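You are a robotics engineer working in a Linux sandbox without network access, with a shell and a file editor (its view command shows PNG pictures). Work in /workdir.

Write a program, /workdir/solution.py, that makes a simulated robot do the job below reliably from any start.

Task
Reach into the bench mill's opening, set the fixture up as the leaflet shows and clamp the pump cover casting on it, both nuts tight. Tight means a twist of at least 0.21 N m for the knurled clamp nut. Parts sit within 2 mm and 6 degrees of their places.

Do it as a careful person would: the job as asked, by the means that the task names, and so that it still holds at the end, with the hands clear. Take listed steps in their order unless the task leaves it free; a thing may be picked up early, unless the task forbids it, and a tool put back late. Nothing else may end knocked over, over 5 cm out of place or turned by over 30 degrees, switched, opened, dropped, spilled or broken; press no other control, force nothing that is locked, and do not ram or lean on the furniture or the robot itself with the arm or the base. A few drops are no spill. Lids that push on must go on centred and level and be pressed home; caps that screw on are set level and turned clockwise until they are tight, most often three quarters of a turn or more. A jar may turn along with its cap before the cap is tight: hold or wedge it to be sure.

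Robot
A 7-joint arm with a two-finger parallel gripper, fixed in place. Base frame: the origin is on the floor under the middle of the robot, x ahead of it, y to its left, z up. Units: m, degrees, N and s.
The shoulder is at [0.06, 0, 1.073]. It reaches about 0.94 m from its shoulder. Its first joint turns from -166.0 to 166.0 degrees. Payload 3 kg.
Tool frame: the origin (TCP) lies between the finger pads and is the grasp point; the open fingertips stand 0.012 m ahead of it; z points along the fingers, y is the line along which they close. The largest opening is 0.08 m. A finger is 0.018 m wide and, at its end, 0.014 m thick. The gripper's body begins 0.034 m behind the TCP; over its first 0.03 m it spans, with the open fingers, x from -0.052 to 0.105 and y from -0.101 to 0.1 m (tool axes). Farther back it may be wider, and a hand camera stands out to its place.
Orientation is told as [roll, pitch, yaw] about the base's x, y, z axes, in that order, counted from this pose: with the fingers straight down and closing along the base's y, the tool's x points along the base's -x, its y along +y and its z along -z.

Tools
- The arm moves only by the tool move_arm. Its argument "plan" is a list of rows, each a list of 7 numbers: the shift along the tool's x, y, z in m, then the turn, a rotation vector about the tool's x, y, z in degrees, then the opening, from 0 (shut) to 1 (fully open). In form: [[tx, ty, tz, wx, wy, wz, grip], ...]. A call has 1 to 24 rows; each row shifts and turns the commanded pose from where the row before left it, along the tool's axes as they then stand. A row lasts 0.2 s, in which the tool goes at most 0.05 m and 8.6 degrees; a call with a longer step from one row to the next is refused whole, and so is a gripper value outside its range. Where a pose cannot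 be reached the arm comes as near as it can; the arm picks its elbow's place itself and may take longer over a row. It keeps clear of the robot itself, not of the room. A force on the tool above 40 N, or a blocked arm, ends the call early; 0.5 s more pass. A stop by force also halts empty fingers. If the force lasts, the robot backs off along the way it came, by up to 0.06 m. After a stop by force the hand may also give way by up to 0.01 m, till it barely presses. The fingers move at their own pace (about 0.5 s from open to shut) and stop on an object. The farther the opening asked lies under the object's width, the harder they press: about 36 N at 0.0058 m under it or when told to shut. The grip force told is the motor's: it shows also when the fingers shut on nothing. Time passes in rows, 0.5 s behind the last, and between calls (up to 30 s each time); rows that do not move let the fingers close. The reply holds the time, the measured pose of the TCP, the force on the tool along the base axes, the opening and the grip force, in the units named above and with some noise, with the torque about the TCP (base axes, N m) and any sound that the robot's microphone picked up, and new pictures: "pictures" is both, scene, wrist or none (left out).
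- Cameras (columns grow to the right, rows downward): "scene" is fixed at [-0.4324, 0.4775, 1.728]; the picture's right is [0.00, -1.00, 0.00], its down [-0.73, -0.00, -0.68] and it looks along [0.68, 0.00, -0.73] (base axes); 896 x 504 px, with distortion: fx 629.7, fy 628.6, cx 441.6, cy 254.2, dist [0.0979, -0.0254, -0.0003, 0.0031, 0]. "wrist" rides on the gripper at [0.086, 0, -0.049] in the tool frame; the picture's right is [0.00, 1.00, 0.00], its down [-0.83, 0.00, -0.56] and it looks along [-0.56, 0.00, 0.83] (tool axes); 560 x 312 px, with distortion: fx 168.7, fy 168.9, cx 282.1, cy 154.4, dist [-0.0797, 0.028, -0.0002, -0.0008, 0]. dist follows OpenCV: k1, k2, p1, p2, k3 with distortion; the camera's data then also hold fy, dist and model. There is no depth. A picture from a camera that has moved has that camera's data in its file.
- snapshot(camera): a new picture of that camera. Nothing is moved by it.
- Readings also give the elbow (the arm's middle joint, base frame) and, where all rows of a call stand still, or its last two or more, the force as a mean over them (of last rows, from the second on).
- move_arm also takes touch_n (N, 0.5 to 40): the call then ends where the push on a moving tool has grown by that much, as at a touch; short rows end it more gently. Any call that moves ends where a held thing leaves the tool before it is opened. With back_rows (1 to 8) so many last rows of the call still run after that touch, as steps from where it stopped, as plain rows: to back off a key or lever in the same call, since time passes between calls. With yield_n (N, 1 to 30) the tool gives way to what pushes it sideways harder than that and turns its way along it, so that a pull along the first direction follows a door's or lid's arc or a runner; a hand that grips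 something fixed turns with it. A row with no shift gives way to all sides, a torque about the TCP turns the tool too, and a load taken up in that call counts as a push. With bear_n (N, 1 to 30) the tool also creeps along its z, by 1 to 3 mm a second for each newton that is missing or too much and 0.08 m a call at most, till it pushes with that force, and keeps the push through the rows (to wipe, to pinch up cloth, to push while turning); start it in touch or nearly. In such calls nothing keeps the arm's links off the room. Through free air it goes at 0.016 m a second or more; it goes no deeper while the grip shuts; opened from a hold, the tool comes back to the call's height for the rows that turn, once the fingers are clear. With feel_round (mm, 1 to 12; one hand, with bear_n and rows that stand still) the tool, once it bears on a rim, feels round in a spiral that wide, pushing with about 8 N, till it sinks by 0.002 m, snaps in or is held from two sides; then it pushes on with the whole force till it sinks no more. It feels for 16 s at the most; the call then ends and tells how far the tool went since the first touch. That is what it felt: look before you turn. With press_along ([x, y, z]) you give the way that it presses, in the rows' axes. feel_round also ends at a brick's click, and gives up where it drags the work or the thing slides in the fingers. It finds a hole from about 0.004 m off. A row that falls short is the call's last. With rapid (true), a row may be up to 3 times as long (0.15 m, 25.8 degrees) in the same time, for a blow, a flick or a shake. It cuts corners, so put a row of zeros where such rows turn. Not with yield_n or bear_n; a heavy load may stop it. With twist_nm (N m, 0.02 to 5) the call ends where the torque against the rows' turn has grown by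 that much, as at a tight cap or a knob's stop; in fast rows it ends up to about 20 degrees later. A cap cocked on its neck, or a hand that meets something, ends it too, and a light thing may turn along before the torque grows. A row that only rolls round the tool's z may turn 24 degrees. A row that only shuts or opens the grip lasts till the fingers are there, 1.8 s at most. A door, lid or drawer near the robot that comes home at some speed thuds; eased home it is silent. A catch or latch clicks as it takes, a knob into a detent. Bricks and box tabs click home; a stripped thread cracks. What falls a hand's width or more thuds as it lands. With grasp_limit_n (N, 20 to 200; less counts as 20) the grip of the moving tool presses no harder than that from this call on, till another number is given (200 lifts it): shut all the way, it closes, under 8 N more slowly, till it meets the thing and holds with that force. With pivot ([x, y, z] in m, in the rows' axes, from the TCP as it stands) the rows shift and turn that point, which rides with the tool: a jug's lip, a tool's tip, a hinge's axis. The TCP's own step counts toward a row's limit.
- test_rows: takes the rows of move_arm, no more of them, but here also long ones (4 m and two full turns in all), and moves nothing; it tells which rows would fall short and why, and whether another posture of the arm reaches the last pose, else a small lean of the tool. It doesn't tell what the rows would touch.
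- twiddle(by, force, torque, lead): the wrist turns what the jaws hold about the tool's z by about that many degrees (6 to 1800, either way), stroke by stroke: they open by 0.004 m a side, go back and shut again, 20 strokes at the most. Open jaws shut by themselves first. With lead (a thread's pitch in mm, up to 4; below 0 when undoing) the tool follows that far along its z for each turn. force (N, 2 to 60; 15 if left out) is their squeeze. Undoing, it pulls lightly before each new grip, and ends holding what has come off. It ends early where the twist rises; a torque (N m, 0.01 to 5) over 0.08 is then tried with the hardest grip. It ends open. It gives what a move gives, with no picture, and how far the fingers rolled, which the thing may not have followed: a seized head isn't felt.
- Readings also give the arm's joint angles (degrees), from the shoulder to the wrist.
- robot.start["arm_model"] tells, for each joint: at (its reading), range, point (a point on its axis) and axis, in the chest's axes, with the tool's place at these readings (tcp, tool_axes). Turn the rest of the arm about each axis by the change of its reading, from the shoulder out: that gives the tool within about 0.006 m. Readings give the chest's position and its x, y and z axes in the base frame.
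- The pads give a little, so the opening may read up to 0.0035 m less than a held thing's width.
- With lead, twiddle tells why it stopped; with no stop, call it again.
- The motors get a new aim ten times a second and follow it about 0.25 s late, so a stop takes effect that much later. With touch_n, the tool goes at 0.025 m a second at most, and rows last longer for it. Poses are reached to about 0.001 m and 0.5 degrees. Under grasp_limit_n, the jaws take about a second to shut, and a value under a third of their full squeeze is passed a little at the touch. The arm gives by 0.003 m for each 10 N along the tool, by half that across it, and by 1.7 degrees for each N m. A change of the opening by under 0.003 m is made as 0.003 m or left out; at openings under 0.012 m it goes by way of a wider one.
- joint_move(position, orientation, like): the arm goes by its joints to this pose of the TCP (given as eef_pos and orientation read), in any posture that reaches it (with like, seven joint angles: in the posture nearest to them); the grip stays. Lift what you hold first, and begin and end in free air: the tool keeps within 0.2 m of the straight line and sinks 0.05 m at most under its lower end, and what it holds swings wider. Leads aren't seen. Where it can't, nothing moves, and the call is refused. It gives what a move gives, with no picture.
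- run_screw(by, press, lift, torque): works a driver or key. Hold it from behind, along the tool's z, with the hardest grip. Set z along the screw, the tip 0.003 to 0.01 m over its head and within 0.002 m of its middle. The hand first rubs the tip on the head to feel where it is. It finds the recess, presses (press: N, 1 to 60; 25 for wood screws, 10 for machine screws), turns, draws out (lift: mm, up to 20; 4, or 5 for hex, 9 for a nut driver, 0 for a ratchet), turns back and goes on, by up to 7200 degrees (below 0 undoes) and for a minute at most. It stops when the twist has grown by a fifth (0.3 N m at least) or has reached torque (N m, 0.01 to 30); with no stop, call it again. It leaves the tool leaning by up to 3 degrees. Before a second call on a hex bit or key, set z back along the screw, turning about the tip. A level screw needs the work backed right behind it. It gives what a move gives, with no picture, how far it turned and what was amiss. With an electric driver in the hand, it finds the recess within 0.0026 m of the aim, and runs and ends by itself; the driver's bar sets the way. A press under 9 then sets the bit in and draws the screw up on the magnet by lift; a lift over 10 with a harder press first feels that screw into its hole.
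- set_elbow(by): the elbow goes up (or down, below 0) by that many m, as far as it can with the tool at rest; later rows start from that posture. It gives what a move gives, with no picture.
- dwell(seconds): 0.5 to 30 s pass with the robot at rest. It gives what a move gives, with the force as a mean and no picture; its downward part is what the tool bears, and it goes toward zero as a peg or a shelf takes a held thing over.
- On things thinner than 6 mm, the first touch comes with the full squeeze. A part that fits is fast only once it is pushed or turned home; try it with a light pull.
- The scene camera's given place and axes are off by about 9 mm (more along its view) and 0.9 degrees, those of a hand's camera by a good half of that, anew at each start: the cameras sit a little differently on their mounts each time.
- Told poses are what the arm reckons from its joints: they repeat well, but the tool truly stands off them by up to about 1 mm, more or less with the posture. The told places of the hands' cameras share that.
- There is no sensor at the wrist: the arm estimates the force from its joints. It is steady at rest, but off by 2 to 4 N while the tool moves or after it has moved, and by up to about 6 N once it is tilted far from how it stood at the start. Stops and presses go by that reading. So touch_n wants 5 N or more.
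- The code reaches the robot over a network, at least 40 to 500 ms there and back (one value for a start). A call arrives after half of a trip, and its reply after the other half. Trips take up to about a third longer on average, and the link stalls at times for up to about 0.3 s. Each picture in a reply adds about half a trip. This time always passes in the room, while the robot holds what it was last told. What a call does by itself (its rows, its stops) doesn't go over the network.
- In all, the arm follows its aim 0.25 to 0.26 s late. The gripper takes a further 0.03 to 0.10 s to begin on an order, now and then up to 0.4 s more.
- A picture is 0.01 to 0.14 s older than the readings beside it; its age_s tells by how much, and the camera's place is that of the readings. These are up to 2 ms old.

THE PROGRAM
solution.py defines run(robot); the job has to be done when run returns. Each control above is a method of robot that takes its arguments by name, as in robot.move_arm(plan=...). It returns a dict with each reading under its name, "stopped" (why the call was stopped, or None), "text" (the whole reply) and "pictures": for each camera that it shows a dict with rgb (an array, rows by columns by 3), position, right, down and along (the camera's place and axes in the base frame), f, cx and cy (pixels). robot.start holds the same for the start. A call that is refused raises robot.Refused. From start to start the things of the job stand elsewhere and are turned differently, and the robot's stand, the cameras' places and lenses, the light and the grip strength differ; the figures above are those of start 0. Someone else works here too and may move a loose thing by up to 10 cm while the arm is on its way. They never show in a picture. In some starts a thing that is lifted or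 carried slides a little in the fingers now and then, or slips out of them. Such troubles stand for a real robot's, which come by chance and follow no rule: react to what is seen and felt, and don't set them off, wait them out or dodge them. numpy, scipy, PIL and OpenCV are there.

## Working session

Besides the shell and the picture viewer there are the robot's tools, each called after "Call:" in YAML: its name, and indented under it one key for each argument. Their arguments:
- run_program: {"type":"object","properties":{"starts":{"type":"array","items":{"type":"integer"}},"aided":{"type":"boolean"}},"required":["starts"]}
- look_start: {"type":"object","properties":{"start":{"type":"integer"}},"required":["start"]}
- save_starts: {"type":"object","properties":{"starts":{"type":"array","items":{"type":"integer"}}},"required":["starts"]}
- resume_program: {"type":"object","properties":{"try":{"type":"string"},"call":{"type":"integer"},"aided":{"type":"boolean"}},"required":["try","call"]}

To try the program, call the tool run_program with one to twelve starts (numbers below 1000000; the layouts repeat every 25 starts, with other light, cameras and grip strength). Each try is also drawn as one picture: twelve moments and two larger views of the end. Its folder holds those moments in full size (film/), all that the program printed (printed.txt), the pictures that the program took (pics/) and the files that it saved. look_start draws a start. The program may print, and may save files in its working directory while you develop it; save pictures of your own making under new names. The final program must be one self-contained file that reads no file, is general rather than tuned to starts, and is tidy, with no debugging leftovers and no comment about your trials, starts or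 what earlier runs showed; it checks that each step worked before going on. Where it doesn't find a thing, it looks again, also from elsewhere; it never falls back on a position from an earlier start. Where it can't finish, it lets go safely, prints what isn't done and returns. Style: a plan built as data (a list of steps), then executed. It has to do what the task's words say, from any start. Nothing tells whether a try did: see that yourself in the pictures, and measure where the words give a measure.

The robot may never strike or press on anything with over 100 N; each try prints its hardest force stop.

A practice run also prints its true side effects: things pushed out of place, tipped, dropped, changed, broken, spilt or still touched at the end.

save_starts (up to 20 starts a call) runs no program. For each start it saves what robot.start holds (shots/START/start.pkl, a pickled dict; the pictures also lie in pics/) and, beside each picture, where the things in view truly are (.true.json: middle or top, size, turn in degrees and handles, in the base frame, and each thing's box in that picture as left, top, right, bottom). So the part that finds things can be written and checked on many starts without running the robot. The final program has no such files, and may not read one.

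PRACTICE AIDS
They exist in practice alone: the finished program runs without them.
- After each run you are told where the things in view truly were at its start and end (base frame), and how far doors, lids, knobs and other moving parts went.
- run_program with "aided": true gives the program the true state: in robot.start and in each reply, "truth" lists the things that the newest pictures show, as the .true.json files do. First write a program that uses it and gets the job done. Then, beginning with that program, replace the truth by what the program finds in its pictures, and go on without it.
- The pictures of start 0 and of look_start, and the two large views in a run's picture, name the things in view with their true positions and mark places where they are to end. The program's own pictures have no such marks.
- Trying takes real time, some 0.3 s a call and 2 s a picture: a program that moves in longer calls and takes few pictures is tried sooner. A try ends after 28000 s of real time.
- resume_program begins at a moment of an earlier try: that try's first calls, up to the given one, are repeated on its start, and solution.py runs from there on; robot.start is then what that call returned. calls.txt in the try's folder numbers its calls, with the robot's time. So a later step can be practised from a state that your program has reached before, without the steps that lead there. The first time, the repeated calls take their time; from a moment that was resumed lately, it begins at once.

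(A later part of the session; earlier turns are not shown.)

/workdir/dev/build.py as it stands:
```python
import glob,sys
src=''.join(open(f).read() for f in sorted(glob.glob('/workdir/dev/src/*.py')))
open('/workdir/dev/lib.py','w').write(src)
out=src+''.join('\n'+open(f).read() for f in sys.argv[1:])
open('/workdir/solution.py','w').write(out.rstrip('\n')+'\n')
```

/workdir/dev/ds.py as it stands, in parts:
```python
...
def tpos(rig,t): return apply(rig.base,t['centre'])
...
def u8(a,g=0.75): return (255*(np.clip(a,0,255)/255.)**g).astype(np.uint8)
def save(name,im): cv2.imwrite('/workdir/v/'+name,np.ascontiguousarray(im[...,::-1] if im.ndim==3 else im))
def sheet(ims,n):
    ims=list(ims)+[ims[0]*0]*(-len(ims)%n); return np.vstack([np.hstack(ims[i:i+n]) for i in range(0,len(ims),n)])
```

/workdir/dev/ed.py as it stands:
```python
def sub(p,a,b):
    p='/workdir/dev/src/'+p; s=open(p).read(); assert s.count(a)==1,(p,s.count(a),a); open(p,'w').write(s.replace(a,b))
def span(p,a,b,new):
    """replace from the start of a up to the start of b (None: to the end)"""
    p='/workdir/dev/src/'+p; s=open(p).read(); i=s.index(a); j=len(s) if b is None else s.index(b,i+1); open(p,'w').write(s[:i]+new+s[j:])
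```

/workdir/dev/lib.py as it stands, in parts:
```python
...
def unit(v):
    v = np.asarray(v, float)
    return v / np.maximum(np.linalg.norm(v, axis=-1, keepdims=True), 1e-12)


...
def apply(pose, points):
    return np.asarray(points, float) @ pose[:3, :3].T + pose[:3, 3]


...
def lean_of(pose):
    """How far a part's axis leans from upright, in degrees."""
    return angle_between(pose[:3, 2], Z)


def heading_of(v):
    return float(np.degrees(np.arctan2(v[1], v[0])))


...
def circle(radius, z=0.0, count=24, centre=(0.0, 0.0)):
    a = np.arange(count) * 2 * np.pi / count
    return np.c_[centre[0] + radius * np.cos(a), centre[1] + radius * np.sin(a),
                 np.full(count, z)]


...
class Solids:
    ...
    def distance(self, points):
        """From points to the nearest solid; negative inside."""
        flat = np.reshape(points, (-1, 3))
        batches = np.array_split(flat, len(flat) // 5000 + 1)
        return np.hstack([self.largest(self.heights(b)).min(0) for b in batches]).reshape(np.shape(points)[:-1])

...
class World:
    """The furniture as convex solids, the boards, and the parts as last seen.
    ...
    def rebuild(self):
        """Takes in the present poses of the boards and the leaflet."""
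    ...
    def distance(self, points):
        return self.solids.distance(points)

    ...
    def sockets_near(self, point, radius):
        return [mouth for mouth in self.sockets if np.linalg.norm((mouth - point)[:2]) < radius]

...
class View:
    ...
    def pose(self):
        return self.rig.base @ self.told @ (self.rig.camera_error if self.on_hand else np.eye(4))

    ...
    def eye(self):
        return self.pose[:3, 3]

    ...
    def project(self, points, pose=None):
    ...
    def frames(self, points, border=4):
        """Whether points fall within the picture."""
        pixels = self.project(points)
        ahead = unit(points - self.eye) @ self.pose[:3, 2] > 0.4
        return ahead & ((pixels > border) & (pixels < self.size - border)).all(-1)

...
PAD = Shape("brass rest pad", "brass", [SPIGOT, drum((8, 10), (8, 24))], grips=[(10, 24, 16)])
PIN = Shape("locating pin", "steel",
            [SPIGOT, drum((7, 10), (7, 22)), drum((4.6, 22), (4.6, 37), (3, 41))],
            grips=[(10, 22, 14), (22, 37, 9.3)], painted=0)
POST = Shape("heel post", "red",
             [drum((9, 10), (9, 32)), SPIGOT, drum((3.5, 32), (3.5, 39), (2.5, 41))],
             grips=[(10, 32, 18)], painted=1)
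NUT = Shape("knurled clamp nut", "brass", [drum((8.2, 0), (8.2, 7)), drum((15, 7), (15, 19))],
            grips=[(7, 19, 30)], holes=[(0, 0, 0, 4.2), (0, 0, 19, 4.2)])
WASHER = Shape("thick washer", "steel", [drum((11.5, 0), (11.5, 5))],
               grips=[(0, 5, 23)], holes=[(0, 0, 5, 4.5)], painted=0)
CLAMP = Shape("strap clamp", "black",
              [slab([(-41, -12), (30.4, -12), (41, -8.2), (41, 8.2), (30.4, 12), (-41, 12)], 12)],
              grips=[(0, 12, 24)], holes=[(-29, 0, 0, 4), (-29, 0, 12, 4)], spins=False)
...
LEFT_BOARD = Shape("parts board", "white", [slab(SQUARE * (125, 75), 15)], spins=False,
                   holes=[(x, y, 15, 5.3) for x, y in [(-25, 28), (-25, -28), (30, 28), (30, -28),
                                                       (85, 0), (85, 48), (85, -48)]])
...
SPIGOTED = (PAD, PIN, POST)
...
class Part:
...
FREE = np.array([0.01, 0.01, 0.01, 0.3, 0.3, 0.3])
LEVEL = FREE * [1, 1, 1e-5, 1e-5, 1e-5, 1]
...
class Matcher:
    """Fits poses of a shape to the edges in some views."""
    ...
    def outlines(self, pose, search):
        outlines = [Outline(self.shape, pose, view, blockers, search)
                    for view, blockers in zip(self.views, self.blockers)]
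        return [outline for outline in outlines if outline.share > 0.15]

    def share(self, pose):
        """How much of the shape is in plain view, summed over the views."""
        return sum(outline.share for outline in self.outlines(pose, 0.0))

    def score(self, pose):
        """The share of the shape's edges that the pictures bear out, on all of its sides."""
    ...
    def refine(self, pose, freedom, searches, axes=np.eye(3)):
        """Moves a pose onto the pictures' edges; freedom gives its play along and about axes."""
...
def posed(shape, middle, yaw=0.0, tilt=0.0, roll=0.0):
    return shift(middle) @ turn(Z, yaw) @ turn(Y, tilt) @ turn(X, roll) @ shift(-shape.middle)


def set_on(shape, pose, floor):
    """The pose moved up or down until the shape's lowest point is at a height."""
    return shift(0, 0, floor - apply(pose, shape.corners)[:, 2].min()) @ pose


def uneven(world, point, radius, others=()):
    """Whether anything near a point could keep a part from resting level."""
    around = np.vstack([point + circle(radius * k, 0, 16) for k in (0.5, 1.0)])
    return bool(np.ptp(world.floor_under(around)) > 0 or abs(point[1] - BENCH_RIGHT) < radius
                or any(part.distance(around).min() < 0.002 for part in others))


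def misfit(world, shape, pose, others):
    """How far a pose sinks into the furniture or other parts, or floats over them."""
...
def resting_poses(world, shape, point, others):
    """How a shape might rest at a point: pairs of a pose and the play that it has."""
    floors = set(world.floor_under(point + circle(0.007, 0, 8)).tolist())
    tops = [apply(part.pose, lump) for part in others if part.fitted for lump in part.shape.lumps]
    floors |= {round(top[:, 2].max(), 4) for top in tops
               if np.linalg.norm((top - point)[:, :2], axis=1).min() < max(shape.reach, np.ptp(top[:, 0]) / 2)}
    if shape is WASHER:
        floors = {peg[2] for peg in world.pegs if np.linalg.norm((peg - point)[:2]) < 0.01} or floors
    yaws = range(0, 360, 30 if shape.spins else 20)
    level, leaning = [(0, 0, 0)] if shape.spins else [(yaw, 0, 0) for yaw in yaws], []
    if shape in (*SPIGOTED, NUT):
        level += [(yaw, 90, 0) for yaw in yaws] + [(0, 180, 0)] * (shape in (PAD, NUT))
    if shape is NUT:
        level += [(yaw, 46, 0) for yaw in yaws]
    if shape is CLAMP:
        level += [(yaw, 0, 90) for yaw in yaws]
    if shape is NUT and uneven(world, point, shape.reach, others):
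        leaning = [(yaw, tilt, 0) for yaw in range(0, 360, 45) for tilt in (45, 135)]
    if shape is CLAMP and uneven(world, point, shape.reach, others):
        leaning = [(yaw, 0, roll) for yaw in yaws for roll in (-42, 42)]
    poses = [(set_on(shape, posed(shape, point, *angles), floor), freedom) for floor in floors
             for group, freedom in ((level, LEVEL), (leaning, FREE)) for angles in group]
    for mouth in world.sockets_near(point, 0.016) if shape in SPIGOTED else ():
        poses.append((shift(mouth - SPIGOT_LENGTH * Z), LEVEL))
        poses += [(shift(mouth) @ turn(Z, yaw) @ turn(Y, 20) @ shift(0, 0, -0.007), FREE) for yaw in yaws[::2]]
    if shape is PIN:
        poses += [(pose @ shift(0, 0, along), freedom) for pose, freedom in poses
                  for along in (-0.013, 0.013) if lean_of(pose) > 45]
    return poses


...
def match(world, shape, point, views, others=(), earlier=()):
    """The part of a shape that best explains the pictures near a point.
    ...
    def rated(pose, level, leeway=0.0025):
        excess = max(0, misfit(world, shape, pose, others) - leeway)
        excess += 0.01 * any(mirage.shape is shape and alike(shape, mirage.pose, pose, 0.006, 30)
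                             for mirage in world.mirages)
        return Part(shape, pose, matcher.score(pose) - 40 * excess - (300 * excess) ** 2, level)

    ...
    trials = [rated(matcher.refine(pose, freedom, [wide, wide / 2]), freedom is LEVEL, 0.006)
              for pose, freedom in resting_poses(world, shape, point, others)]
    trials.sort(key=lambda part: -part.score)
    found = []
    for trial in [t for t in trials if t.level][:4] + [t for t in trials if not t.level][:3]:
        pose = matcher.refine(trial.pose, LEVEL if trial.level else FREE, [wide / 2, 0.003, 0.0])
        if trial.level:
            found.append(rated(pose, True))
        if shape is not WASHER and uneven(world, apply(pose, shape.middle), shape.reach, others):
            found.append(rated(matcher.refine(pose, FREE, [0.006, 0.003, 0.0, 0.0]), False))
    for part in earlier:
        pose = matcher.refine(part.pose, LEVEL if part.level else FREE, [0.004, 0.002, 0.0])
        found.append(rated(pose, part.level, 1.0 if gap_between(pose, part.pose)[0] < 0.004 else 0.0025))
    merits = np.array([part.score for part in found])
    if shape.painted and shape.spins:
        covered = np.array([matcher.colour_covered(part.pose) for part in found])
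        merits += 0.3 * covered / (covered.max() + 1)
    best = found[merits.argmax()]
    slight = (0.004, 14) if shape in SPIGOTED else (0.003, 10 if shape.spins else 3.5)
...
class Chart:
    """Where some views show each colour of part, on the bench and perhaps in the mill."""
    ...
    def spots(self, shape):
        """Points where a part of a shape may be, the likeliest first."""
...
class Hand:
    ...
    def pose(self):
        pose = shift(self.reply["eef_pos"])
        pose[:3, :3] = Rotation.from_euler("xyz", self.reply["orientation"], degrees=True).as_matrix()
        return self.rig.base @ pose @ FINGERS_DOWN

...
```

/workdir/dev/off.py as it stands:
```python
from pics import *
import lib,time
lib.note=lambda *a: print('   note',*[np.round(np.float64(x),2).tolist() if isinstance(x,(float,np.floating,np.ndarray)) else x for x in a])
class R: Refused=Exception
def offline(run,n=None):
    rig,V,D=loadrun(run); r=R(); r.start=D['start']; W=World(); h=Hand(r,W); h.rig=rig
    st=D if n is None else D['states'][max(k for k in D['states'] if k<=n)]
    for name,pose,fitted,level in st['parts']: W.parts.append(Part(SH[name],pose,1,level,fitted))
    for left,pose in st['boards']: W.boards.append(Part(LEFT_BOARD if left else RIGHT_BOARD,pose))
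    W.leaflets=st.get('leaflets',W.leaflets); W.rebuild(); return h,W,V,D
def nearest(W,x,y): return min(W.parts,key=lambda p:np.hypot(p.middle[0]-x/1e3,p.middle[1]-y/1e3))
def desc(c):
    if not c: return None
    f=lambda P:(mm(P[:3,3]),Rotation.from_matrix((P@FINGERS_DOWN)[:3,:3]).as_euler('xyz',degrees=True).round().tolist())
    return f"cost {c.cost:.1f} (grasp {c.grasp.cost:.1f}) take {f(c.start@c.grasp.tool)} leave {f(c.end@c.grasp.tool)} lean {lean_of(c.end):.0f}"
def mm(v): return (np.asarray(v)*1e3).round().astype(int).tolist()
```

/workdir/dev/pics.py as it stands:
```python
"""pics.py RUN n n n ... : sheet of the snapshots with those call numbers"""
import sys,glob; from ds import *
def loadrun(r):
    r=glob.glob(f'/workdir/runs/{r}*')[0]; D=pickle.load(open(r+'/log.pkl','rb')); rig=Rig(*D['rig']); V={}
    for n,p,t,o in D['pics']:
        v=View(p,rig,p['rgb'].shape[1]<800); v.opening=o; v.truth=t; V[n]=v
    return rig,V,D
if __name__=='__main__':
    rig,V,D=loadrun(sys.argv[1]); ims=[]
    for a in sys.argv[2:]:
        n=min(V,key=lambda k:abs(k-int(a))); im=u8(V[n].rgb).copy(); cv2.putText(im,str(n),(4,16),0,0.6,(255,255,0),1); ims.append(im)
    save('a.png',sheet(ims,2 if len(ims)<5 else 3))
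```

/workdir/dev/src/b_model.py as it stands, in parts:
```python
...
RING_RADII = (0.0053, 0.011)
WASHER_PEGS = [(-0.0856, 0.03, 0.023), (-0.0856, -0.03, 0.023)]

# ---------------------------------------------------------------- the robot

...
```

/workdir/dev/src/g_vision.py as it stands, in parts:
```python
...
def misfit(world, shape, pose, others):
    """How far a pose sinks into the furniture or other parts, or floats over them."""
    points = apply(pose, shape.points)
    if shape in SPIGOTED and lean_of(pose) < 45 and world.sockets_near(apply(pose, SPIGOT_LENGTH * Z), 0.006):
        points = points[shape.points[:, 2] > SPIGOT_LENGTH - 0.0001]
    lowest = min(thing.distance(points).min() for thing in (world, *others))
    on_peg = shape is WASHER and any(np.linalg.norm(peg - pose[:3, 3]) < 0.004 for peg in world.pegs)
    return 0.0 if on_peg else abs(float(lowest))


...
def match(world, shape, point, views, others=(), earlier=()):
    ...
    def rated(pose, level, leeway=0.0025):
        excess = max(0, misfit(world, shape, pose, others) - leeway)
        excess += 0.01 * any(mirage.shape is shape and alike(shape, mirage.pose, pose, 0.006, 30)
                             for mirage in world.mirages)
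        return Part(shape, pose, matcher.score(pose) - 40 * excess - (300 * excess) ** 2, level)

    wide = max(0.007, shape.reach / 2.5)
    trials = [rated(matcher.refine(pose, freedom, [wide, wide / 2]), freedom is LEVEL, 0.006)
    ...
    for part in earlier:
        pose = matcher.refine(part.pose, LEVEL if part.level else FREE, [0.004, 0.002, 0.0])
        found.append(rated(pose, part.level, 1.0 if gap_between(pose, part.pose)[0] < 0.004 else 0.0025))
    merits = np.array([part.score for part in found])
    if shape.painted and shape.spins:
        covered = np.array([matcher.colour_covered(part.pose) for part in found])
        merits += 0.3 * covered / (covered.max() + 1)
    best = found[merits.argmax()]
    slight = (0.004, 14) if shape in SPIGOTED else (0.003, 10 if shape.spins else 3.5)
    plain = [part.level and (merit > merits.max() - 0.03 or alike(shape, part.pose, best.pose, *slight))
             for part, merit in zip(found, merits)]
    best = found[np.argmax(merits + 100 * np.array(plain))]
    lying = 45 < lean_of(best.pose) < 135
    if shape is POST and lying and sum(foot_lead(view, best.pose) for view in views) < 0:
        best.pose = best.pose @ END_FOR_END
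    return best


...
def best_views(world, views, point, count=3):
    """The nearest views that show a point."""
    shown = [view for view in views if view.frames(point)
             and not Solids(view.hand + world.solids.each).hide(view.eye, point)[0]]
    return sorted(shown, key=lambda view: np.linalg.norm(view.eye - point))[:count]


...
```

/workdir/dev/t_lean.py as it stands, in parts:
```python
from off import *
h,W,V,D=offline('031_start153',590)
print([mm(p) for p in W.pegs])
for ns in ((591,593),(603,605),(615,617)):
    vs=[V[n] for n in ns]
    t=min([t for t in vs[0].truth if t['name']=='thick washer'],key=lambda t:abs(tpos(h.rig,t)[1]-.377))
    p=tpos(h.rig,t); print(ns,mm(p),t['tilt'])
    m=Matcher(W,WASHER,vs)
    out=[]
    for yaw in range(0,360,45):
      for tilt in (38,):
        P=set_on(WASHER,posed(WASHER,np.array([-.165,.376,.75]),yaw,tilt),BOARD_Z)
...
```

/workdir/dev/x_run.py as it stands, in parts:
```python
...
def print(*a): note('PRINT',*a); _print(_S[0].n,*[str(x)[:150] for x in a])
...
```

```bash
cd /workdir/dev; cp lib.py lib_old.py; python - <<'EOF'
from ed import *
sub('g_vision.py','''                or any(part.distance(around).min() < 0.002 for part in others))
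''','''                or any(np.linalg.norm((peg - point)[:2]) < radius + 0.004 for peg in world.pegs)
                or any(part.distance(around).min() < 0.002 for part in others))
''')
span('g_vision.py','''    if shape is WASHER:
        floors = {peg''','''    for mouth in world.sockets_near(point, 0.016)''','''    pegs = {peg[2] for peg in world.pegs if shape is WASHER and np.linalg.norm((peg - point)[:2]) < 0.01}
    yaws = range(0, 360, 30 if shape.spins else 20)
    level, leaning = [(0, 0, 0)] if shape.spins else [(yaw, 0, 0) for yaw in yaws], []
    if shape in (*SPIGOTED, NUT):
        level += [(yaw, 90, 0) for yaw in yaws] + [(0, 180, 0)] * (shape in (PAD, NUT))
    if shape is NUT:
        level += [(yaw, 46, 0) for yaw in yaws]
        leaning = [(yaw, tilt, 0) for yaw in range(0, 360, 45) for tilt in (45, 135)]
    if shape is WASHER:
        leaning = [(yaw, 40, 0) for yaw in range(0, 360, 45)]
    if shape is CLAMP:
        level += [(yaw, 0, 90) for yaw in yaws]
        leaning = [(yaw, 0, roll) for yaw in yaws for roll in (-42, 42)]
    groups = [(level, pegs or floors, LEVEL)] + [(leaning, floors, FREE)] * uneven(world, point, shape.reach, others)
    poses = [(set_on(shape, posed(shape, point, *angles), height), freedom)
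             for group, heights, freedom in groups for height in heights for angles in group]
''')
sub('g_vision.py','''        if shape is not WASHER and uneven(world, apply(pose, shape.middle), shape.reach, others):
            found.append(rated(matcher.refine(pose, FREE, [0.006, 0.003, 0.0, 0.0]), False))
''','''        if uneven(world, apply(pose, shape.middle), shape.reach, others) and not (shape is WASHER and trial.level):
            found.append(rated(matcher.refine(pose, FREE, [0.006, 0.003, 0.0, 0.0]), False))
''')
EOF
python build.py x_log.py x_run.py
cat > t_lean2.py <<'EOF'
"""washer matches at pegs: new against old"""
from off import *
import lib_old, sys
for run in [r.split('/')[-1] for a in sys.argv[1:] for r in sorted(glob.glob(f'/workdir/runs/{a}*'))]:
    h,W,V,D=offline(run); W.parts=[]; ns=sorted(V)
    Wo=lib_old.World(); Wo.boards=[lib_old.Part(lib_old.LEFT_BOARD if b.shape is LEFT_BOARD else lib_old.RIGHT_BOARD,b.pose) for b in W.boards]; Wo.leaflets=W.leaflets; Wo.rebuild()
    out=[]
    for a,b in zip(ns,ns[1:]):
        if b-a>4 or not V[a].on_hand or not V[b].on_hand: continue
        for peg in W.pegs:
            if all(v.frames(peg,30) and np.linalg.norm(v.eye-peg)<0.17 for v in (V[a],V[b])):
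                ts=[(np.linalg.norm(tpos(h.rig,t)-peg),t['name'],t['tilt']) for t in (V[a].truth or [])+(V[b].truth or [])]
                d,name,tilt=min(ts) if ts else (1,'',0)
                if d<0.03 and name!='thick washer': continue
                kind='on' if d<0.006 else 'near' if d<0.03 else 'empty'
                if sum(o[0]==kind for o in out)>=4: continue
                p=peg+0.003*Z
                r=match(W,WASHER,p,[V[a],V[b]]); o=lib_old.match(Wo,lib_old.WASHER,p,[V[a],V[b]])
                out.append((kind,a,o.score,r.score,lean_of(r.pose)))
    print(run,' '.join(f'{k}{a}:{o:.2f}'+(f'>{r:.2f}/{l:.0f}' if l>1 else '') for k,a,o,r,l in sorted(out)),flush=True)
EOF
timeout 550 python t_lean2.py 031
```

```text
031_start149 empty997:0.27 empty999:0.19>0.27/38 on192:0.45 on194:0.42 on227:0.45 on227:0.63
031_start150 on150:0.58 on409:0.60 on409:0.62 on411:0.56
031_start151 empty487:-2.71>0.40/37 empty489:0.16>0.32/42 empty540:0.18 empty542:-2.76>0.54/68 on64:0.52 on464:0.53>0.58/10 on464:0.63 on466:0.54
031_start152 empty433:-2.84>0.31/43 empty435:-2.79>0.33/38 on55:0.57 on152:0.55 on410:0.51 on410:0.54
031_start153 empty603:-2.79>0.23/76 empty605:0.18>0.25/54 empty615:0.15>0.25/62 empty658:-2.74>0.25/64 near473:0.28>0.34/101 near539:0.32 near568:-2.63>0.40/13 near570:-2.58>0.45/30 on68:0.58 on141:0.40 on143:0.44 on423:0.48
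031_start154 empty520:0.17 empty522:0.20>0.27/56 on134:0.57 on136:0.63>0.69/14 on158:0.59 on160:0.62
031_start155 empty529:-2.83>0.28/48 on63:0.49 on67:0.44 on69:0.46 on69:0.52
031_start156 empty375:0.19>0.27/74 on351:0.51 on351:0.55 on353:0.52 on353:0.54
031_start157 empty654:0.16 on107:0.47 on107:0.59 on386:0.53 on580:0.53
031_start158 empty502:0.21 on177:0.47>0.62/11 on480:0.29 on480:0.47 on482:0.40
031_start159 empty537:0.18>0.35/45 on73:0.58 on75:0.58 on217:0.62 on483:0.60
031_start160 on74:0.58 on195:0.70 on199:0.67 on449:0.60
```

```bash
cd /workdir/dev; cat ds.py | head -40; cat > t_lean3.py <<'EOF'
from off import *
ims=[]
for run,a in [('031_start151',487),('031_start151',542),('031_start159',537),('031_start152',435),('031_start153',591),('031_start153',615)]:
    h,W,V,D=offline(run); W.parts=[]; ns=sorted(V); b=ns[ns.index(a)+1]
    best=None
    for peg in W.pegs:
        if all(v.frames(peg,30) and np.linalg.norm(v.eye-peg)<0.17 for v in (V[a],V[b])):
            ts=[(np.linalg.norm(tpos(h.rig,t)-peg),t['name'],t['tilt']) for t in (V[a].truth or [])+(V[b].truth or [])]
            if ts and min(ts)[0]<0.006: continue
            r=match(W,WASHER,peg+0.003*Z,[V[a],V[b]])
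            if best is None or r.score>best[0].score: best=r,peg
    r,peg=best
    print(run,a,round(r.score,2),mm(r.middle-peg),round(lean_of(r.pose)),round(heading_of(r.pose[:,2])),min(ts)[:2] if ts else '')
    for v in (V[a],V[b]):
        c=v.project(peg).astype(int); S=5; im=cv2.resize(cv2.getRectSubPix(u8(v.rgb),(70,70),tuple(map(float,c))),None,fx=S,fy=S,interpolation=cv2.INTER_CUBIC)
        o=Matcher(W,WASHER,[v]).outlines(r.pose,0)
        for p in v.project(o[0].points) if o else []: cv2.circle(im,tuple(((p-c+35)*S).astype(int).tolist()),1,(255,0,0),-1)
        ims.append(im)
save('a.png',sheet(ims,4))
EOF
python t_lean3.py
```

```text
from lib import *
import pickle,glob
SH={s.name:s for s in (PAD,PIN,POST,NUT,WASHER,CLAMP,CASTING)}
def load(path):
    D=pickle.load(open(path+'/log.pkl','rb')); rig=Rig(*D['rig']); out=[]
    for e in D['log']:
        v=View(e['pic'],rig); v.opening=e['opening']; v.tag=e['tag']; v.part=e.get('part'); v.truth=e.get('truth') or []; out.append(v)
    return rig,out,D
def tpos(rig,t): return apply(rig.base,t['centre'])
RUNS=sorted(glob.glob('/workdir/runs/010_*'))
def u8(a,g=0.75): return (255*(np.clip(a,0,255)/255.)**g).astype(np.uint8)
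def save(name,im): cv2.imwrite('/workdir/v/'+name,np.ascontiguousarray(im[...,::-1] if im.ndim==3 else im))
def sheet(ims,n):
    ims=list(ims)+[ims[0]*0]*(-len(ims)%n); return np.vstack([np.hstack(ims[i:i+n]) for i in range(0,len(ims),n)])
031_start151 487 0.4 [5, 0, 1] 37 108 (np.float64(0.0022256657080653663), 'thick washer')
031_start151 542 0.54 [1, -2, 4] 68 -150 (np.float64(0.04130092011956132), 'thick washer')
031_start159 537 0.35 [4, 0, 0] 45 143 (np.float64(0.0022661296284905283), 'thick washer')
031_start152 435 0.33 [4, 2, -1] 38 117 (np.float64(0.0022403669183324345), 'thick washer')
031_start153 591 -1.95 [3, 2, -8] 29 72 (np.float64(0.008711667073847424), 'thick washer')
031_start153 615 0.25 [-2, 2, 2] 62 -172 (np.float64(0.06514993859921646), 'thick washer')
```

View /workdir/v/a.png

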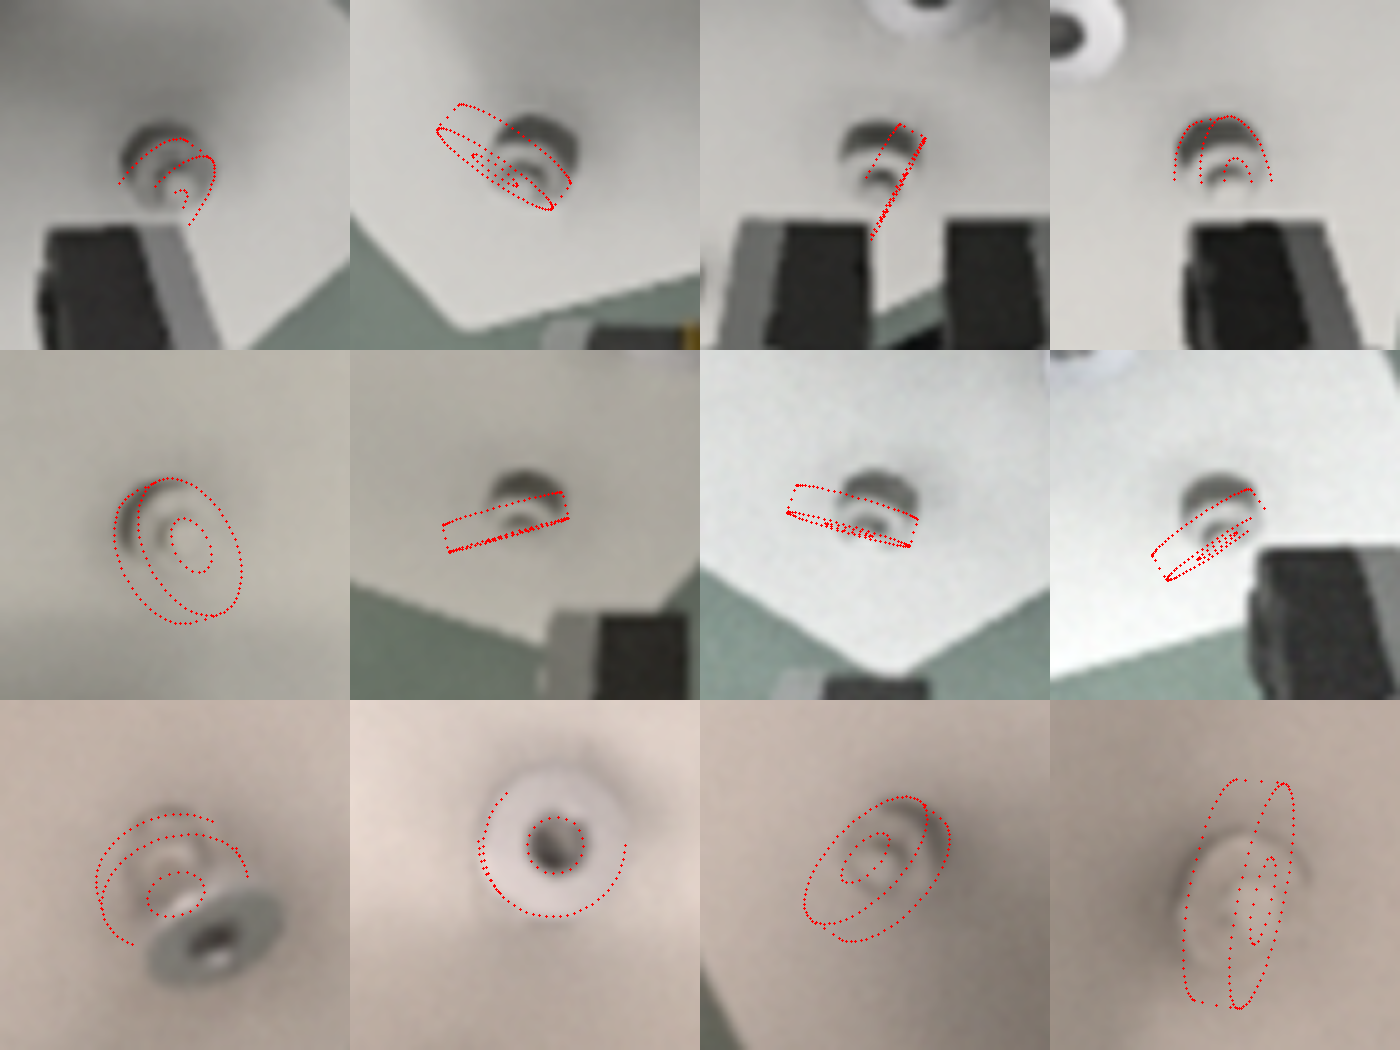

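```bash
cd /workdir/dev; python - <<'EOF'
from ed import *
sub('g_vision.py','''    on_peg = shape is WASHER and any(np.linalg.norm(peg - pose[:3, 3]) < 0.004 for peg in world.pegs)
    return 0.0 if on_peg else abs(float(lowest))
''','''    for peg in world.pegs if shape is WASHER else ():
        if np.linalg.norm((peg - apply(pose, shape.middle))[:2]) < PEG_SHOULDER:
            return 0.0 if np.linalg.norm(peg - pose[:3, 3]) < 0.004 and lean_of(pose) < 1 else PEG_SHOULDER
    return abs(float(lowest))
''')
sub('b_model.py','''WASHER_PEGS = [(-0.0856, 0.03, 0.023), (-0.0856, -0.03, 0.023)]
''','''WASHER_PEGS = [(-0.0856, 0.03, 0.023), (-0.0856, -0.03, 0.023)]
PEG_SHOULDER = 0.008
''')
sub('g_vision.py','''    slight = (0.004, 14) if shape in SPIGOTED else (0.003, 10 if shape.spins else 3.5)
''','''    slight = (0.003, 10) if shape is NUT else (0.004, 15) if shape.spins else (0.003, 3.5)
''')
EOF
python build.py x_log.py x_run.py; python t_lean.py | grep -i "match"; timeout 550 python t_lean2.py 031 029 | cut -c1-260
```

```text
   match 0.45983386027751016 [-167, 378, 754] 42.55513000610888
   match 0.537983367656127 [-162, 374, 755] 42.749143464202014
   match 0.5846116381032678 [-161, 372, 755] 42.791199770014046
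031_start149 empty997:0.27 empty999:0.19 on192:0.45 on194:0.42 on227:0.45 on227:0.63
031_start150 on150:0.58 on409:0.60 on409:0.62 on411:0.56
031_start151 empty487:-2.71>-2.54/37 empty489:0.16 empty540:0.18 empty542:-2.76>-2.41/68 on64:0.52 on464:0.53 on464:0.63 on466:0.54
031_start152 empty433:-2.84>-2.62/49 empty435:-2.79>-0.01/58 on55:0.57 on152:0.55 on410:0.51 on410:0.54
031_start153 empty603:-2.79>-2.64/75 empty605:0.18 empty615:0.15 empty658:-2.74>-2.62/57 near473:0.28 near539:0.32 near568:-2.63>-2.54/13 near570:-2.58>-2.49/30 on68:0.58 on141:0.40 on143:0.44 on423:0.48
031_start154 empty520:0.17 empty522:0.20>0.29/45 on134:0.57 on136:0.63 on158:0.59 on160:0.62
031_start155 empty529:-2.83>-2.66/48 on63:0.49 on67:0.44 on69:0.46 on69:0.52
031_start156 empty375:0.19 on351:0.51 on351:0.55 on353:0.52 on353:0.54
031_start157 empty654:0.16 on107:0.47 on107:0.59 on386:0.53 on580:0.53
031_start158 empty502:0.21 on177:0.47 on480:0.29 on480:0.47 on482:0.40
031_start159 empty537:0.18 on73:0.58 on75:0.58 on217:0.62 on483:0.60
031_start160 on74:0.58 on195:0.70 on199:0.67 on449:0.60
029_start137 empty397:0.22 on62:0.46 on62:0.52 on64:0.50 on66:0.52
029_start138 empty480:-2.83>-2.64/87 empty482:0.20 on456:0.57 on456:0.61 on458:0.50 on480:0.58
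029_start139 empty357:0.24 empty359:0.21 on55:0.59 on334:0.60 on334:0.62 on336:0.56
029_start140 empty415:0.24 empty417:0.21 on391:0.55 on391:0.57 on393:0.52 on415:0.55
029_start141 empty548:0.24 empty550:0.20 on525:0.47 on525:0.54 on527:0.43 on548:0.51
029_start142 empty466:0.12 on97:0.59 on121:0.60 on443:0.40 on443:0.54
029_start143 empty402:0.22 on120:0.58 on378:0.61 on380:0.60 on380:0.62
029_start144 empty375:0.19 empty377:0.21 on46:0.52 on48:0.52 on218:0.58 on220:0.55
029_start145 empty522:-2.62 on61:0.50 on61:0.60 on77:0.51 on79:0.55
029_start146 empty498:0.18 on49:0.56 on474:0.49 on474:0.53 on476:0.49
029_start147 empty498:0.19 empty500:0.16 on93:0.42 on118:0.38 on118:0.42 on121:0.52
029_start148 empty423:0.19 empty425:0.15 on44:0.44 on137:0.51 on139:0.52 on399:0.65
```

```bash
cd /workdir/dev; cat > t_lean4.py <<'EOF'
"""false washer matches at uneven places"""
from off import *
import sys
S=[]
for run in [r.split('/')[-1] for a in sys.argv[1:] for r in sorted(glob.glob(f'/workdir/runs/{a}*'))]:
    rig,V,D=loadrun(run); ks=sorted(D['states']); h,W,V,D=offline(run,ks[0]); ns=[n for n in sorted(V) if n<ks[2] and V[n].on_hand]
    out=[]; allp=list(W.parts); W.parts=[p for p in allp if p.shape is not WASHER]
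    for a,b in zip(ns,ns[1:]):
        if b-a>4 or max(V[a].eye[2],V[b].eye[2])>0.9: continue
        vs=[V[a],V[b]]
        for p in Chart(W,vs,True).spots(WASHER)[2:7]:
            if not uneven(W,p,WASHER.reach,[q for q in W.parts if q.distance(p)<0.08]): continue
            if not all(v.frames(p,30) and np.linalg.norm(v.eye-p)<0.17 for v in vs): continue
            if min(np.linalg.norm(tpos(h.rig,t)-p) for t in V[a].truth+V[b].truth if t['name']=='thick washer' or 1 and t['name'] in SH)<0.025: continue
            r=match(W,WASHER,p,vs,W.parts)
            out.append((round(r.score,2),round(lean_of(r.pose)),a,mm(r.middle)))
        if len(out)>14: break
    print(run,len(out),sorted(out)[::-1][:3],flush=True)
EOF
timeout 570 python t_lean4.py 031 | cut -c1-260
```

```text
031_start149 0 []
031_start150 0 []
031_start151 1 [(0.64, 41, 129, [24, 380, 741])]
031_start152 0 []
031_start153 0 []
031_start154 0 []
031_start155 0 []
031_start156 0 []
031_start157 1 [(0.26, 0, 53, [-70, -254, 748])]
031_start158 3 [(0.36, 63, 129, [-253, -311, 744]), (0.22, 0, 141, [-195, -436, 732]), (0.11, 0, 131, [-258, -428, 732])]
031_start159 0 []
031_start160 0 []
```

```bash
cd /workdir/dev; cat > t_lean5.py <<'EOF'
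from off import *
ims=[]
for run,a,p in [('031_start151',129,(24,380,741)),('031_start158',129,(-253,-311,744))]:
    rig,V,D=loadrun(run); ks=sorted(D['states']); h,W,V,D=offline(run,ks[0]); ns=sorted(V); b=ns[ns.index(a)+1]; p=np.array(p)/1e3
    W.parts=[q for q in W.parts if q.shape is not WASHER]
    r=match(W,WASHER,p,[V[a],V[b]],W.parts); print(r.score,lean_of(r.pose),mm(r.middle),[round(Matcher(W,WASHER,[v],W.parts).share(r.pose),2) for v in (V[a],V[b])])
    for v in (V[a],V[b]):
        c=v.project(p).astype(int); S=4; im=cv2.resize(cv2.getRectSubPix(u8(v.rgb),(90,90),tuple(map(float,c))),None,fx=S,fy=S,interpolation=cv2.INTER_CUBIC)
        o=Matcher(W,WASHER,[v]).outlines(r.pose,0)
        for q in v.project(o[0].points) if o else []: cv2.circle(im,tuple(((q-c+45)*S).astype(int).tolist()),1,(255,0,0),-1)
        ims.append(im)
save('a.png',sheet(ims,4))
EOF
python t_lean5.py
```

```text
0.6684470936346176 42.10436914198378 [25, 380, 740] [np.float64(0.68), np.float64(0.46)]
0.17494172007193187 0.0 [-250, -310, 733] [np.float64(1.0), np.float64(1.0)]
```

View /workdir/v/a.png

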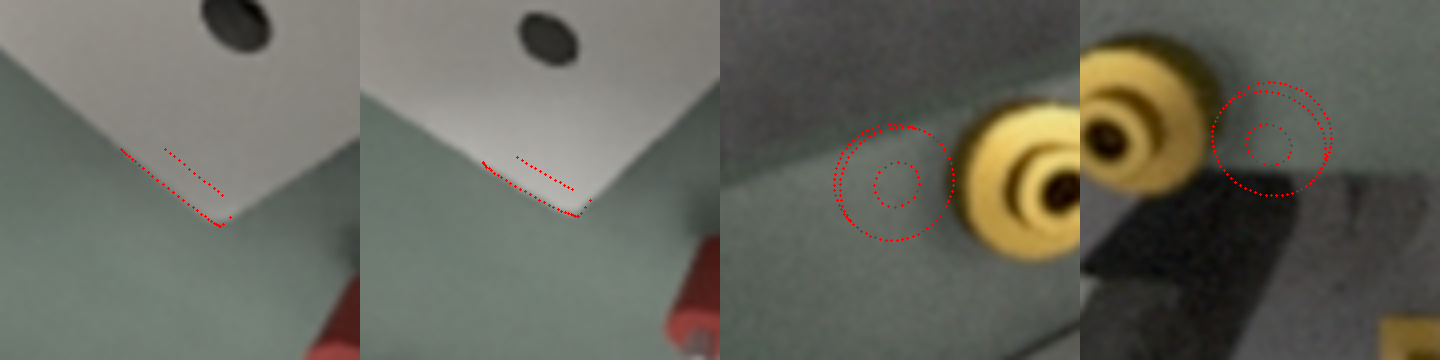

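```bash
cd /workdir/dev; python - <<'EOF'
from ed import *
sub('g_vision.py','''                             for mirage in world.mirages)
        return''','''                             for mirage in world.mirages)
        edge_on = all(abs(unit(view.eye - pose[:3, 3]) @ pose[:3, 2]) < 0.65 for view in views)
        excess += 0.01 * (shape is WASHER and not level and edge_on)
        return''')
EOF
python build.py x_log.py x_run.py; python t_lean.py | grep -i "match"
cat > t_lean6.py <<'EOF'
"""false washer matches in the survey, new against old"""
from off import *
import sys, lib_old
for run in [r.split('/')[-1] for a in sys.argv[1:] for r in sorted(glob.glob(f'/workdir/runs/{a}*'))]:
    rig,V,D=loadrun(run); ks=sorted(D['states']); h,W,V,D=offline(run,ks[0]); ns=[n for n in sorted(V) if n<ks[0] and V[n].on_hand]
    ws=[p for p in W.parts if p.shape is WASHER]; W.parts=[p for p in W.parts if p.shape is not WASHER]; views=[V[n] for n in ns[5:]]
    pts=[p for p in Chart(W,views,True).spots(WASHER)[2:] if all(np.linalg.norm(w.middle-p)>0.025 for w in ws)][:12]
    out=[]
    for p in pts:
        if uneven(W,p,WASHER.reach,[q for q in W.parts if q.distance(p)<0.08]):
            r=match(W,WASHER,p,best_views(W,views,p),W.parts); out.append((round(r.score,2),round(lean_of(r.pose)),mm(r.middle)))
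    print(run,len(out),sorted(out)[::-1][:3],flush=True)
EOF
timeout 570 python t_lean6.py 031 029| cut -c1-260
```

```text
   match 0.45983386027751016 [-167, 378, 754] 42.55513000610888
   match 0.39501065796192386 [-169, 375, 754] 52.59340353784337
   match 0.2803618048598109 [-166, 378, 748] 0.0
031_start149 8 [(0.34, 46, [-16, -157, 824]), (0.25, 0, [-13, 159, 817]), (0.25, 0, [-198, -379, 747])]
031_start150 6 [(0.33, 36, [-65, -157, 822]), (0.3, 0, [-34, -155, 818]), (0.29, 30, [70, 23, 820])]
031_start151 4 [(0.33, 42, [70, -123, 826]), (0.31, 0, [136, -88, 763]), (0.28, 0, [-60, -160, 817])]
031_start152 6 [(0.37, 10, [7, -188, 844]), (0.32, 62, [-50, -168, 826]), (0.31, 0, [-63, 158, 817])]
031_start153 5 [(0.34, 0, [-59, -167, 818]), (0.27, 0, [-17, -167, 818]), (0.23, 0, [87, 123, 818])]
031_start154 7 [(0.37, 28, [26, -162, 823]), (0.34, 35, [-60, 157, 824]), (0.25, 70, [-72, 20, 847])]
031_start155 7 [(0.33, 60, [-15, 166, 825]), (0.27, 87, [-215, -327, 760]), (0.19, 0, [-74, 41, 837])]
031_start156 7 [(0.29, 0, [-57, -164, 817]), (0.22, 45, [-66, -266, 752]), (0.22, 0, [51, 137, 838])]
031_start157 8 [(0.32, 0, [97, 84, 787]), (0.3, 0, [-71, -250, 747]), (0.29, 38, [-63, -160, 826])]
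031_start158 6 [(0.29, 85, [31, -168, 824]), (0.26, 0, [-72, -140, 837]), (0.25, 29, [-97, -110, 822])]
031_start159 7 [(0.34, 0, [-15, -170, 817]), (0.3, 0, [30, -163, 818]), (0.28, 0, [-68, -158, 817])]
031_start160 10 [(0.32, 54, [71, 23, 836]), (0.3, 72, [-53, -161, 827]), (0.26, 0, [-12, 162, 817])]
029_start137 6 [(0.31, 0, [-43, -165, 818]), (0.29, 0, [87, -20, 818]), (0.27, 30, [-230, -333, 759])]
029_start138 6 [(0.33, 41, [88, 122, 814]), (0.33, 0, [-70, -158, 818]), (0.31, 0, [-49, -163, 818])]
029_start139 7 [(0.38, 36, [-69, -165, 826]), (0.37, 61, [40, 165, 825]), (0.33, 60, [-162, -218, 752])]
029_start140 6 [(0.29, 0, [-44, -163, 818]), (0.29, 0, [-66, -159, 818]), (0.27, 0, [-144, -215, 748])]
029_start141 6 [(0.45, 0, [64, -152, 817]), (0.28, 72, [-11, -172, 825]), (0.28, 0, [-80, -184, 763])]
029_start142 9 [(0.34, 0, [99, 98, 763]), (0.32, 0, [-65, -159, 818]), (0.3, 0, [-67, -141, 837])]
029_start143 9 [(0.47, 0, [-55, -230, 733]), (0.39, 0, [-39, -161, 818]), (0.37, 70, [1, -165, 825])]
029_start144 6 [(0.35, 45, [-50, -171, 825]), (0.26, 0, [29, -163, 818]), (0.25, 32, [70, 37, 826])]
029_start145 4 [(0.36, 46, [67, 16, 822]), (0.29, 0, [-60, 159, 817]), (0.23, 5, [9, -428, 731])]
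029_start146 6 [(0.33, 0, [87, -15, 818]), (0.27, 54, [-120, -435, 748]), (0.24, 0, [-221, -384, 747])]
029_start147 7 [(0.35, 23, [-39, -161, 821]), (0.29, 0, [-107, -108, 787]), (0.26, 0, [-14, -164, 817])]
029_start148 8 [(0.31, 33, [81, 120, 767]), (0.31, 0, [-67, -160, 817]), (0.3, 0, [-65, -139, 837])]
```

```bash
cd /workdir/dev; sed -i 's/@ pose\[:3, 2\]) < 0.65 for view/@ pose[:3, 2]) < 0.35 for view/' src/g_vision.py; python build.py x_log.py x_run.py; python t_lean.py | grep -i "match"; python t_lean5.py;  timeout 500 python t_lean6.py 031 | cut -c1-200
```

```text
   match 0.45983386027751016 [-167, 378, 754] 42.55513000610888
   match 0.537983367656127 [-162, 374, 755] 42.749143464202014
   match 0.5846116381032678 [-161, 372, 755] 42.791199770014046
0.28460235399471095 0.0 [11, 378, 747] [np.float64(1.0), np.float64(1.0)]
0.17494172007193187 0.0 [-250, -310, 733] [np.float64(1.0), np.float64(1.0)]
031_start149 8 [(0.34, 46, [-16, -157, 824]), (0.33, 57, [-59, -161, 827]), (0.32, 75, [99, -86, 771])]
031_start150 6 [(0.33, 36, [-65, -157, 822]), (0.3, 0, [-34, -155, 818]), (0.29, 30, [70, 23, 820])]
031_start151 4 [(0.38, 48, [-57, -162, 822]), (0.33, 42, [70, -123, 826]), (0.31, 0, [136, -88, 763])]
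031_start152 6 [(0.38, 74, [-54, -169, 825]), (0.37, 10, [7, -188, 844]), (0.36, 52, [-64, 154, 824])]
031_start153 5 [(0.34, 0, [-59, -167, 818]), (0.27, 0, [-17, -167, 818]), (0.23, 0, [87, 123, 818])]
031_start154 7 [(0.37, 28, [26, -162, 823]), (0.34, 35, [-60, 157, 824]), (0.31, 76, [-98, -113, 820])]
031_start155 7 [(0.33, 60, [-15, 166, 825]), (0.27, 87, [-215, -327, 760]), (0.19, 0, [-74, 41, 837])]
031_start156 7 [(0.29, 0, [-57, -164, 817]), (0.22, 45, [-66, -266, 752]), (0.22, 0, [51, 137, 838])]
031_start157 8 [(0.37, 52, [-72, -246, 752]), (0.32, 0, [97, 84, 787]), (0.29, 38, [-63, -160, 826])]
031_start158 6 [(0.46, 43, [-51, -156, 824]), (0.29, 85, [31, -168, 824]), (0.26, 0, [-72, -140, 837])]
031_start159 7 [(0.41, 40, [-67, -155, 822]), (0.35, 72, [-78, -83, 848]), (0.34, 0, [-15, -170, 817])]
031_start160 10 [(0.32, 54, [71, 23, 836]), (0.3, 72, [-53, -161, 827]), (0.26, 0, [-12, 162, 817])]
```

```bash
cd /workdir/dev; grep -n "stock\|PRINT\|plan locating\|STEP" /workdir/runs/031_start149/calls.log | cut -c1-330 | head -24
```

```text
190:   # stock casting[77, -380]/0/0.55 clamp[-76, -380]/0/0.61 clamp[-148, -294]/0/0.59 nut[-232, -348]/0/0.72 nut[-192, -212]/0/0.65 post[-194, 159]/0/0.52 pad[-106, 467]/0/0.75 pad[169, 231]/0/0.61 pad[-217, 300]/0/0.65 washer[-160, 350]/0/0.64 washer[-160, 290]/0/0.54 pin[-224, 66]/0/0.70 pin[-41, 238]/0/0.54
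191:   # PRINT stock: missing ['heel post']
192:   # STEP left rest pad cpu 74.01
226:   # STEP right rest pad cpu 79.14
253:   # PRINT right rest pad: the brass rest pad left the fingers
397:   # stock casting[77, -380]/0/0.55 clamp[-76, -380]/0/0.61 clamp[-148, -294]/0/0.59 nut[-232, -348]/0/0.72 nut[-192, -212]/0/0.65 post[-194, 159]/0/0.52 pad[169, 230]/0/0.77 washer[-160, 350]/0/0.64 washer[-160, 290]/0/0.54 pin[-224, 66]/0/0.70 pin[-41, 238]/0/0.54 pad[-175, 250]/0/0.62
398:   # PRINT stock: missing ['heel post']
430:   # STEP front rest pad cpu 122.72
476:   # PRINT front rest pad: no free way for the arm
515:   # STEP left locating pin cpu 164.0
523:   # plan locating pin [-223.94, 65.64, 750.5] 0.0 0.59 2.22
548:   # STEP right locating pin cpu 168.86
558:   # plan locating pin [-41.18, 226.34, 737.0] 90.0 0.53 None
568:   # PRINT right locating pin: the fingers did not close on the locating pin as they should
579:   # plan locating pin [-39.83, 225.12, 737.0] 90.0 0.59 None
589:   # PRINT right locating pin: the fingers did not close on the locating pin as they should
598:   # plan locating pin [-39.36, 228.67, 744.74] 85.92 0.57 9.01
607:   # PRINT right locating pin: the fingers did not close on the locating pin as they should
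616:   # plan locating pin [-40.94, 225.02, 737.0] 90.0 0.59 None
626:   # PRINT right locating pin: the fingers did not close on the locating pin as they should
668:   # stock casting[78, -379]/0/0.55 clamp[-75, -380]/0/0.63 clamp[-148, -295]/0/0.64 nut[-191, -213]/0/0.67 nut[-232, -348]/0/0.68 post[-41, 225]/70/0.52 post[-194, 159]/0/0.53 washer[-161, 351]/0/0.58 washer[-161, 290]/0/0.50 pin[-233, 448]/0/0.54
673:   # plan locating pin [-233.57, 448.56, 750.5] 0.0 0.7 1.34
698:   # STEP left heel post cpu 221.37
736:   # STEP right heel post cpu 227.27
```

```bash
cd /workdir/dev; ./lg 031_start149 100 140 120 | grep "#" | cut -c1-200; sed -n '548,558p;570,579p' /workdir/runs/031_start149/calls.log | grep snap; cat > t_pin.py <<'EOF'
from off import *
rig,V,D=loadrun('031_start149'); ks=sorted(D['states']); h,W,V,D=offline('031_start149',ks[0]); p=np.array([-.041,.226,.742])
ns=[n for n in sorted(V) if n<ks[0] and V[n].on_hand and V[n].frames(p,30) and np.linalg.norm(V[n].eye-p)<0.2]; print(ns)
oth=[q for q in W.parts if np.linalg.norm(q.middle-p)>0.03]
ims=[]
for a,b in zip(ns,ns[1:]):
    if b-a>5: continue
    for s in (POST,PIN):
        r=match(W,s,p,[V[a],V[b]],oth); print(a,b,s.name,round(r.score,2),mm(r.middle),round(lean_of(r.pose)))
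    for v in (V[a],V[b]):
        c=v.project(p).astype(int); S=3; im=cv2.resize(cv2.getRectSubPix(u8(v.rgb),(110,110),tuple(map(float,c))),None,fx=S,fy=S,interpolation=cv2.INTER_CUBIC)
        ims.append(im)
print([ (t['name'],mm(tpos(rig,t)),t['tilt']) for t in V[ns[-1]].truth if np.linalg.norm(tpos(rig,t)-p)<0.05])
save('a.png',sheet(ims[:12],4))
EOF
python t_pin.py
```

```text
510 snap
515 snap
528 snap
533 snap
[50, 54, 66, 70, 94]
50 54 heel post 0.22 [-38, 229, 739] 90
50 54 locating pin 0.48 [-39, 229, 746] 76
66 70 heel post 0.25 [-41, 231, 746] 103
66 70 locating pin 0.52 [-40, 236, 750] 0
[('heel post', [-41, 239, 755], 5)]
```

View /workdir/v/a.png

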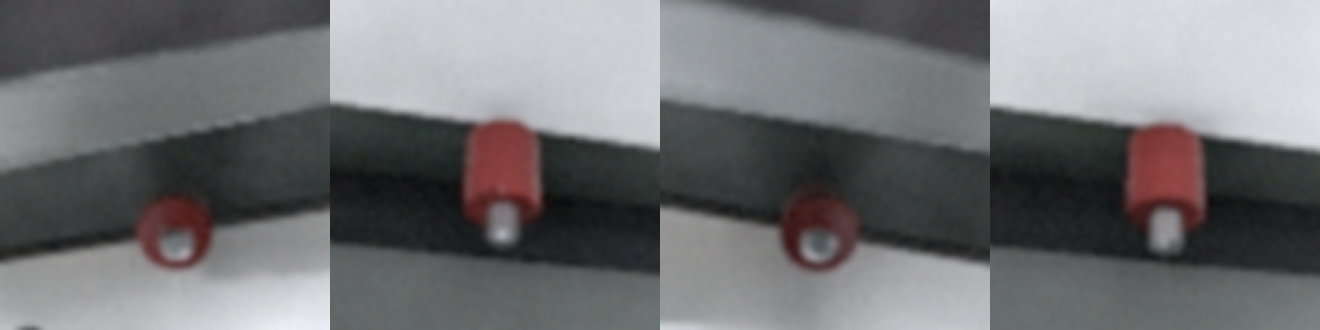

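```bash
cd /workdir/dev; cat > t_pin2.py <<'EOF'
from off import *
rig,V,D=loadrun('031_start149'); ks=sorted(D['states']); h,W,V,D=offline('031_start149',ks[0]); p=np.array([-.041,.226,.742])
oth=[q for q in W.parts if np.linalg.norm(q.middle-p)>0.03]
print([mm(c) for b in W.boards[:1] for c in apply(b.pose,b.shape.corners)][::2])
for ns in ((50,54),(66,70)):
    vs=[V[n] for n in ns]; m=Matcher(W,POST,vs)
    for z in (.7505,.755,.7655):
        P=posed(POST,np.array([-.041,.239,z])); 
        L=m.refine(P,LEVEL,[0.007,0.003,0]); F=m.refine(L,FREE,[0.006,0.003,0,0])
        print(ns,z,'level %.2f'%m.score(L),mm(apply(L,POST.middle)),'mis %.1f'%(1e3*misfit(W,POST,L,[])),'free %.2f'%m.score(F),mm(apply(F,POST.middle)),round(lean_of(F)),'mis %.1f'%(1e3*misfit(W,POST,F,[])))
    for q in ([-.041,.239,.75],[-.041,.232,.745],[-.041,.226,.742],[-.041,.245,.757]):
        r=match(W,POST,np.array(q),vs,oth); print('   from',mm(q),round(r.score,2),mm(r.middle),round(lean_of(r.pose)))
views=[V[n] for n in sorted(V) if V[n].on_hand][5:17]
W.parts=oth
print([mm(p) for p in Chart(W,views,False).spots(POST)[:6]])
EOF
python t_pin2.py
```

```text
[[50, 394, 730], [49, 244, 730], [-201, 245, 730], [-200, 395, 730]]
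(50, 54) 0.7505 level 0.39 [-41, 239, 751] mis 3.6 free 0.44 [-41, 239, 756] 9 mis 2.3
(50, 54) 0.755 level 0.47 [-41, 237, 755] mis 0.5 free 0.43 [-42, 239, 756] 10 mis 3.3
(50, 54) 0.7655 level 0.22 [-42, 241, 765] mis 0.0 free 0.38 [-42, 242, 760] 2 mis 2.2
   from [-41, 239, 750] 0.44 [-42, 239, 756] 9
   from [-41, 232, 745] 0.36 [-41, 239, 756] 11
   from [-41, 226, 742] 0.22 [-38, 229, 739] 90
   from [-41, 245, 757] 0.44 [-42, 239, 756] 9
(66, 70) 0.7505 level 0.33 [-42, 239, 751] mis 3.6 free 0.39 [-41, 239, 755] 10 mis 2.8
(66, 70) 0.755 level 0.40 [-41, 237, 755] mis 0.5 free 0.39 [-42, 239, 755] 12 mis 3.5
(66, 70) 0.7655 level 0.20 [-42, 241, 765] mis 0.0 free 0.36 [-42, 242, 760] 1 mis 2.4
   from [-41, 239, 750] 0.36 [-41, 239, 755] 10
   from [-41, 232, 745] 0.26 [-41, 237, 753] 12
   from [-41, 226, 742] 0.25 [-41, 231, 746] 103
   from [-41, 245, 757] 0.37 [-41, 239, 755] 11
[[-41, 239, 742]]
```

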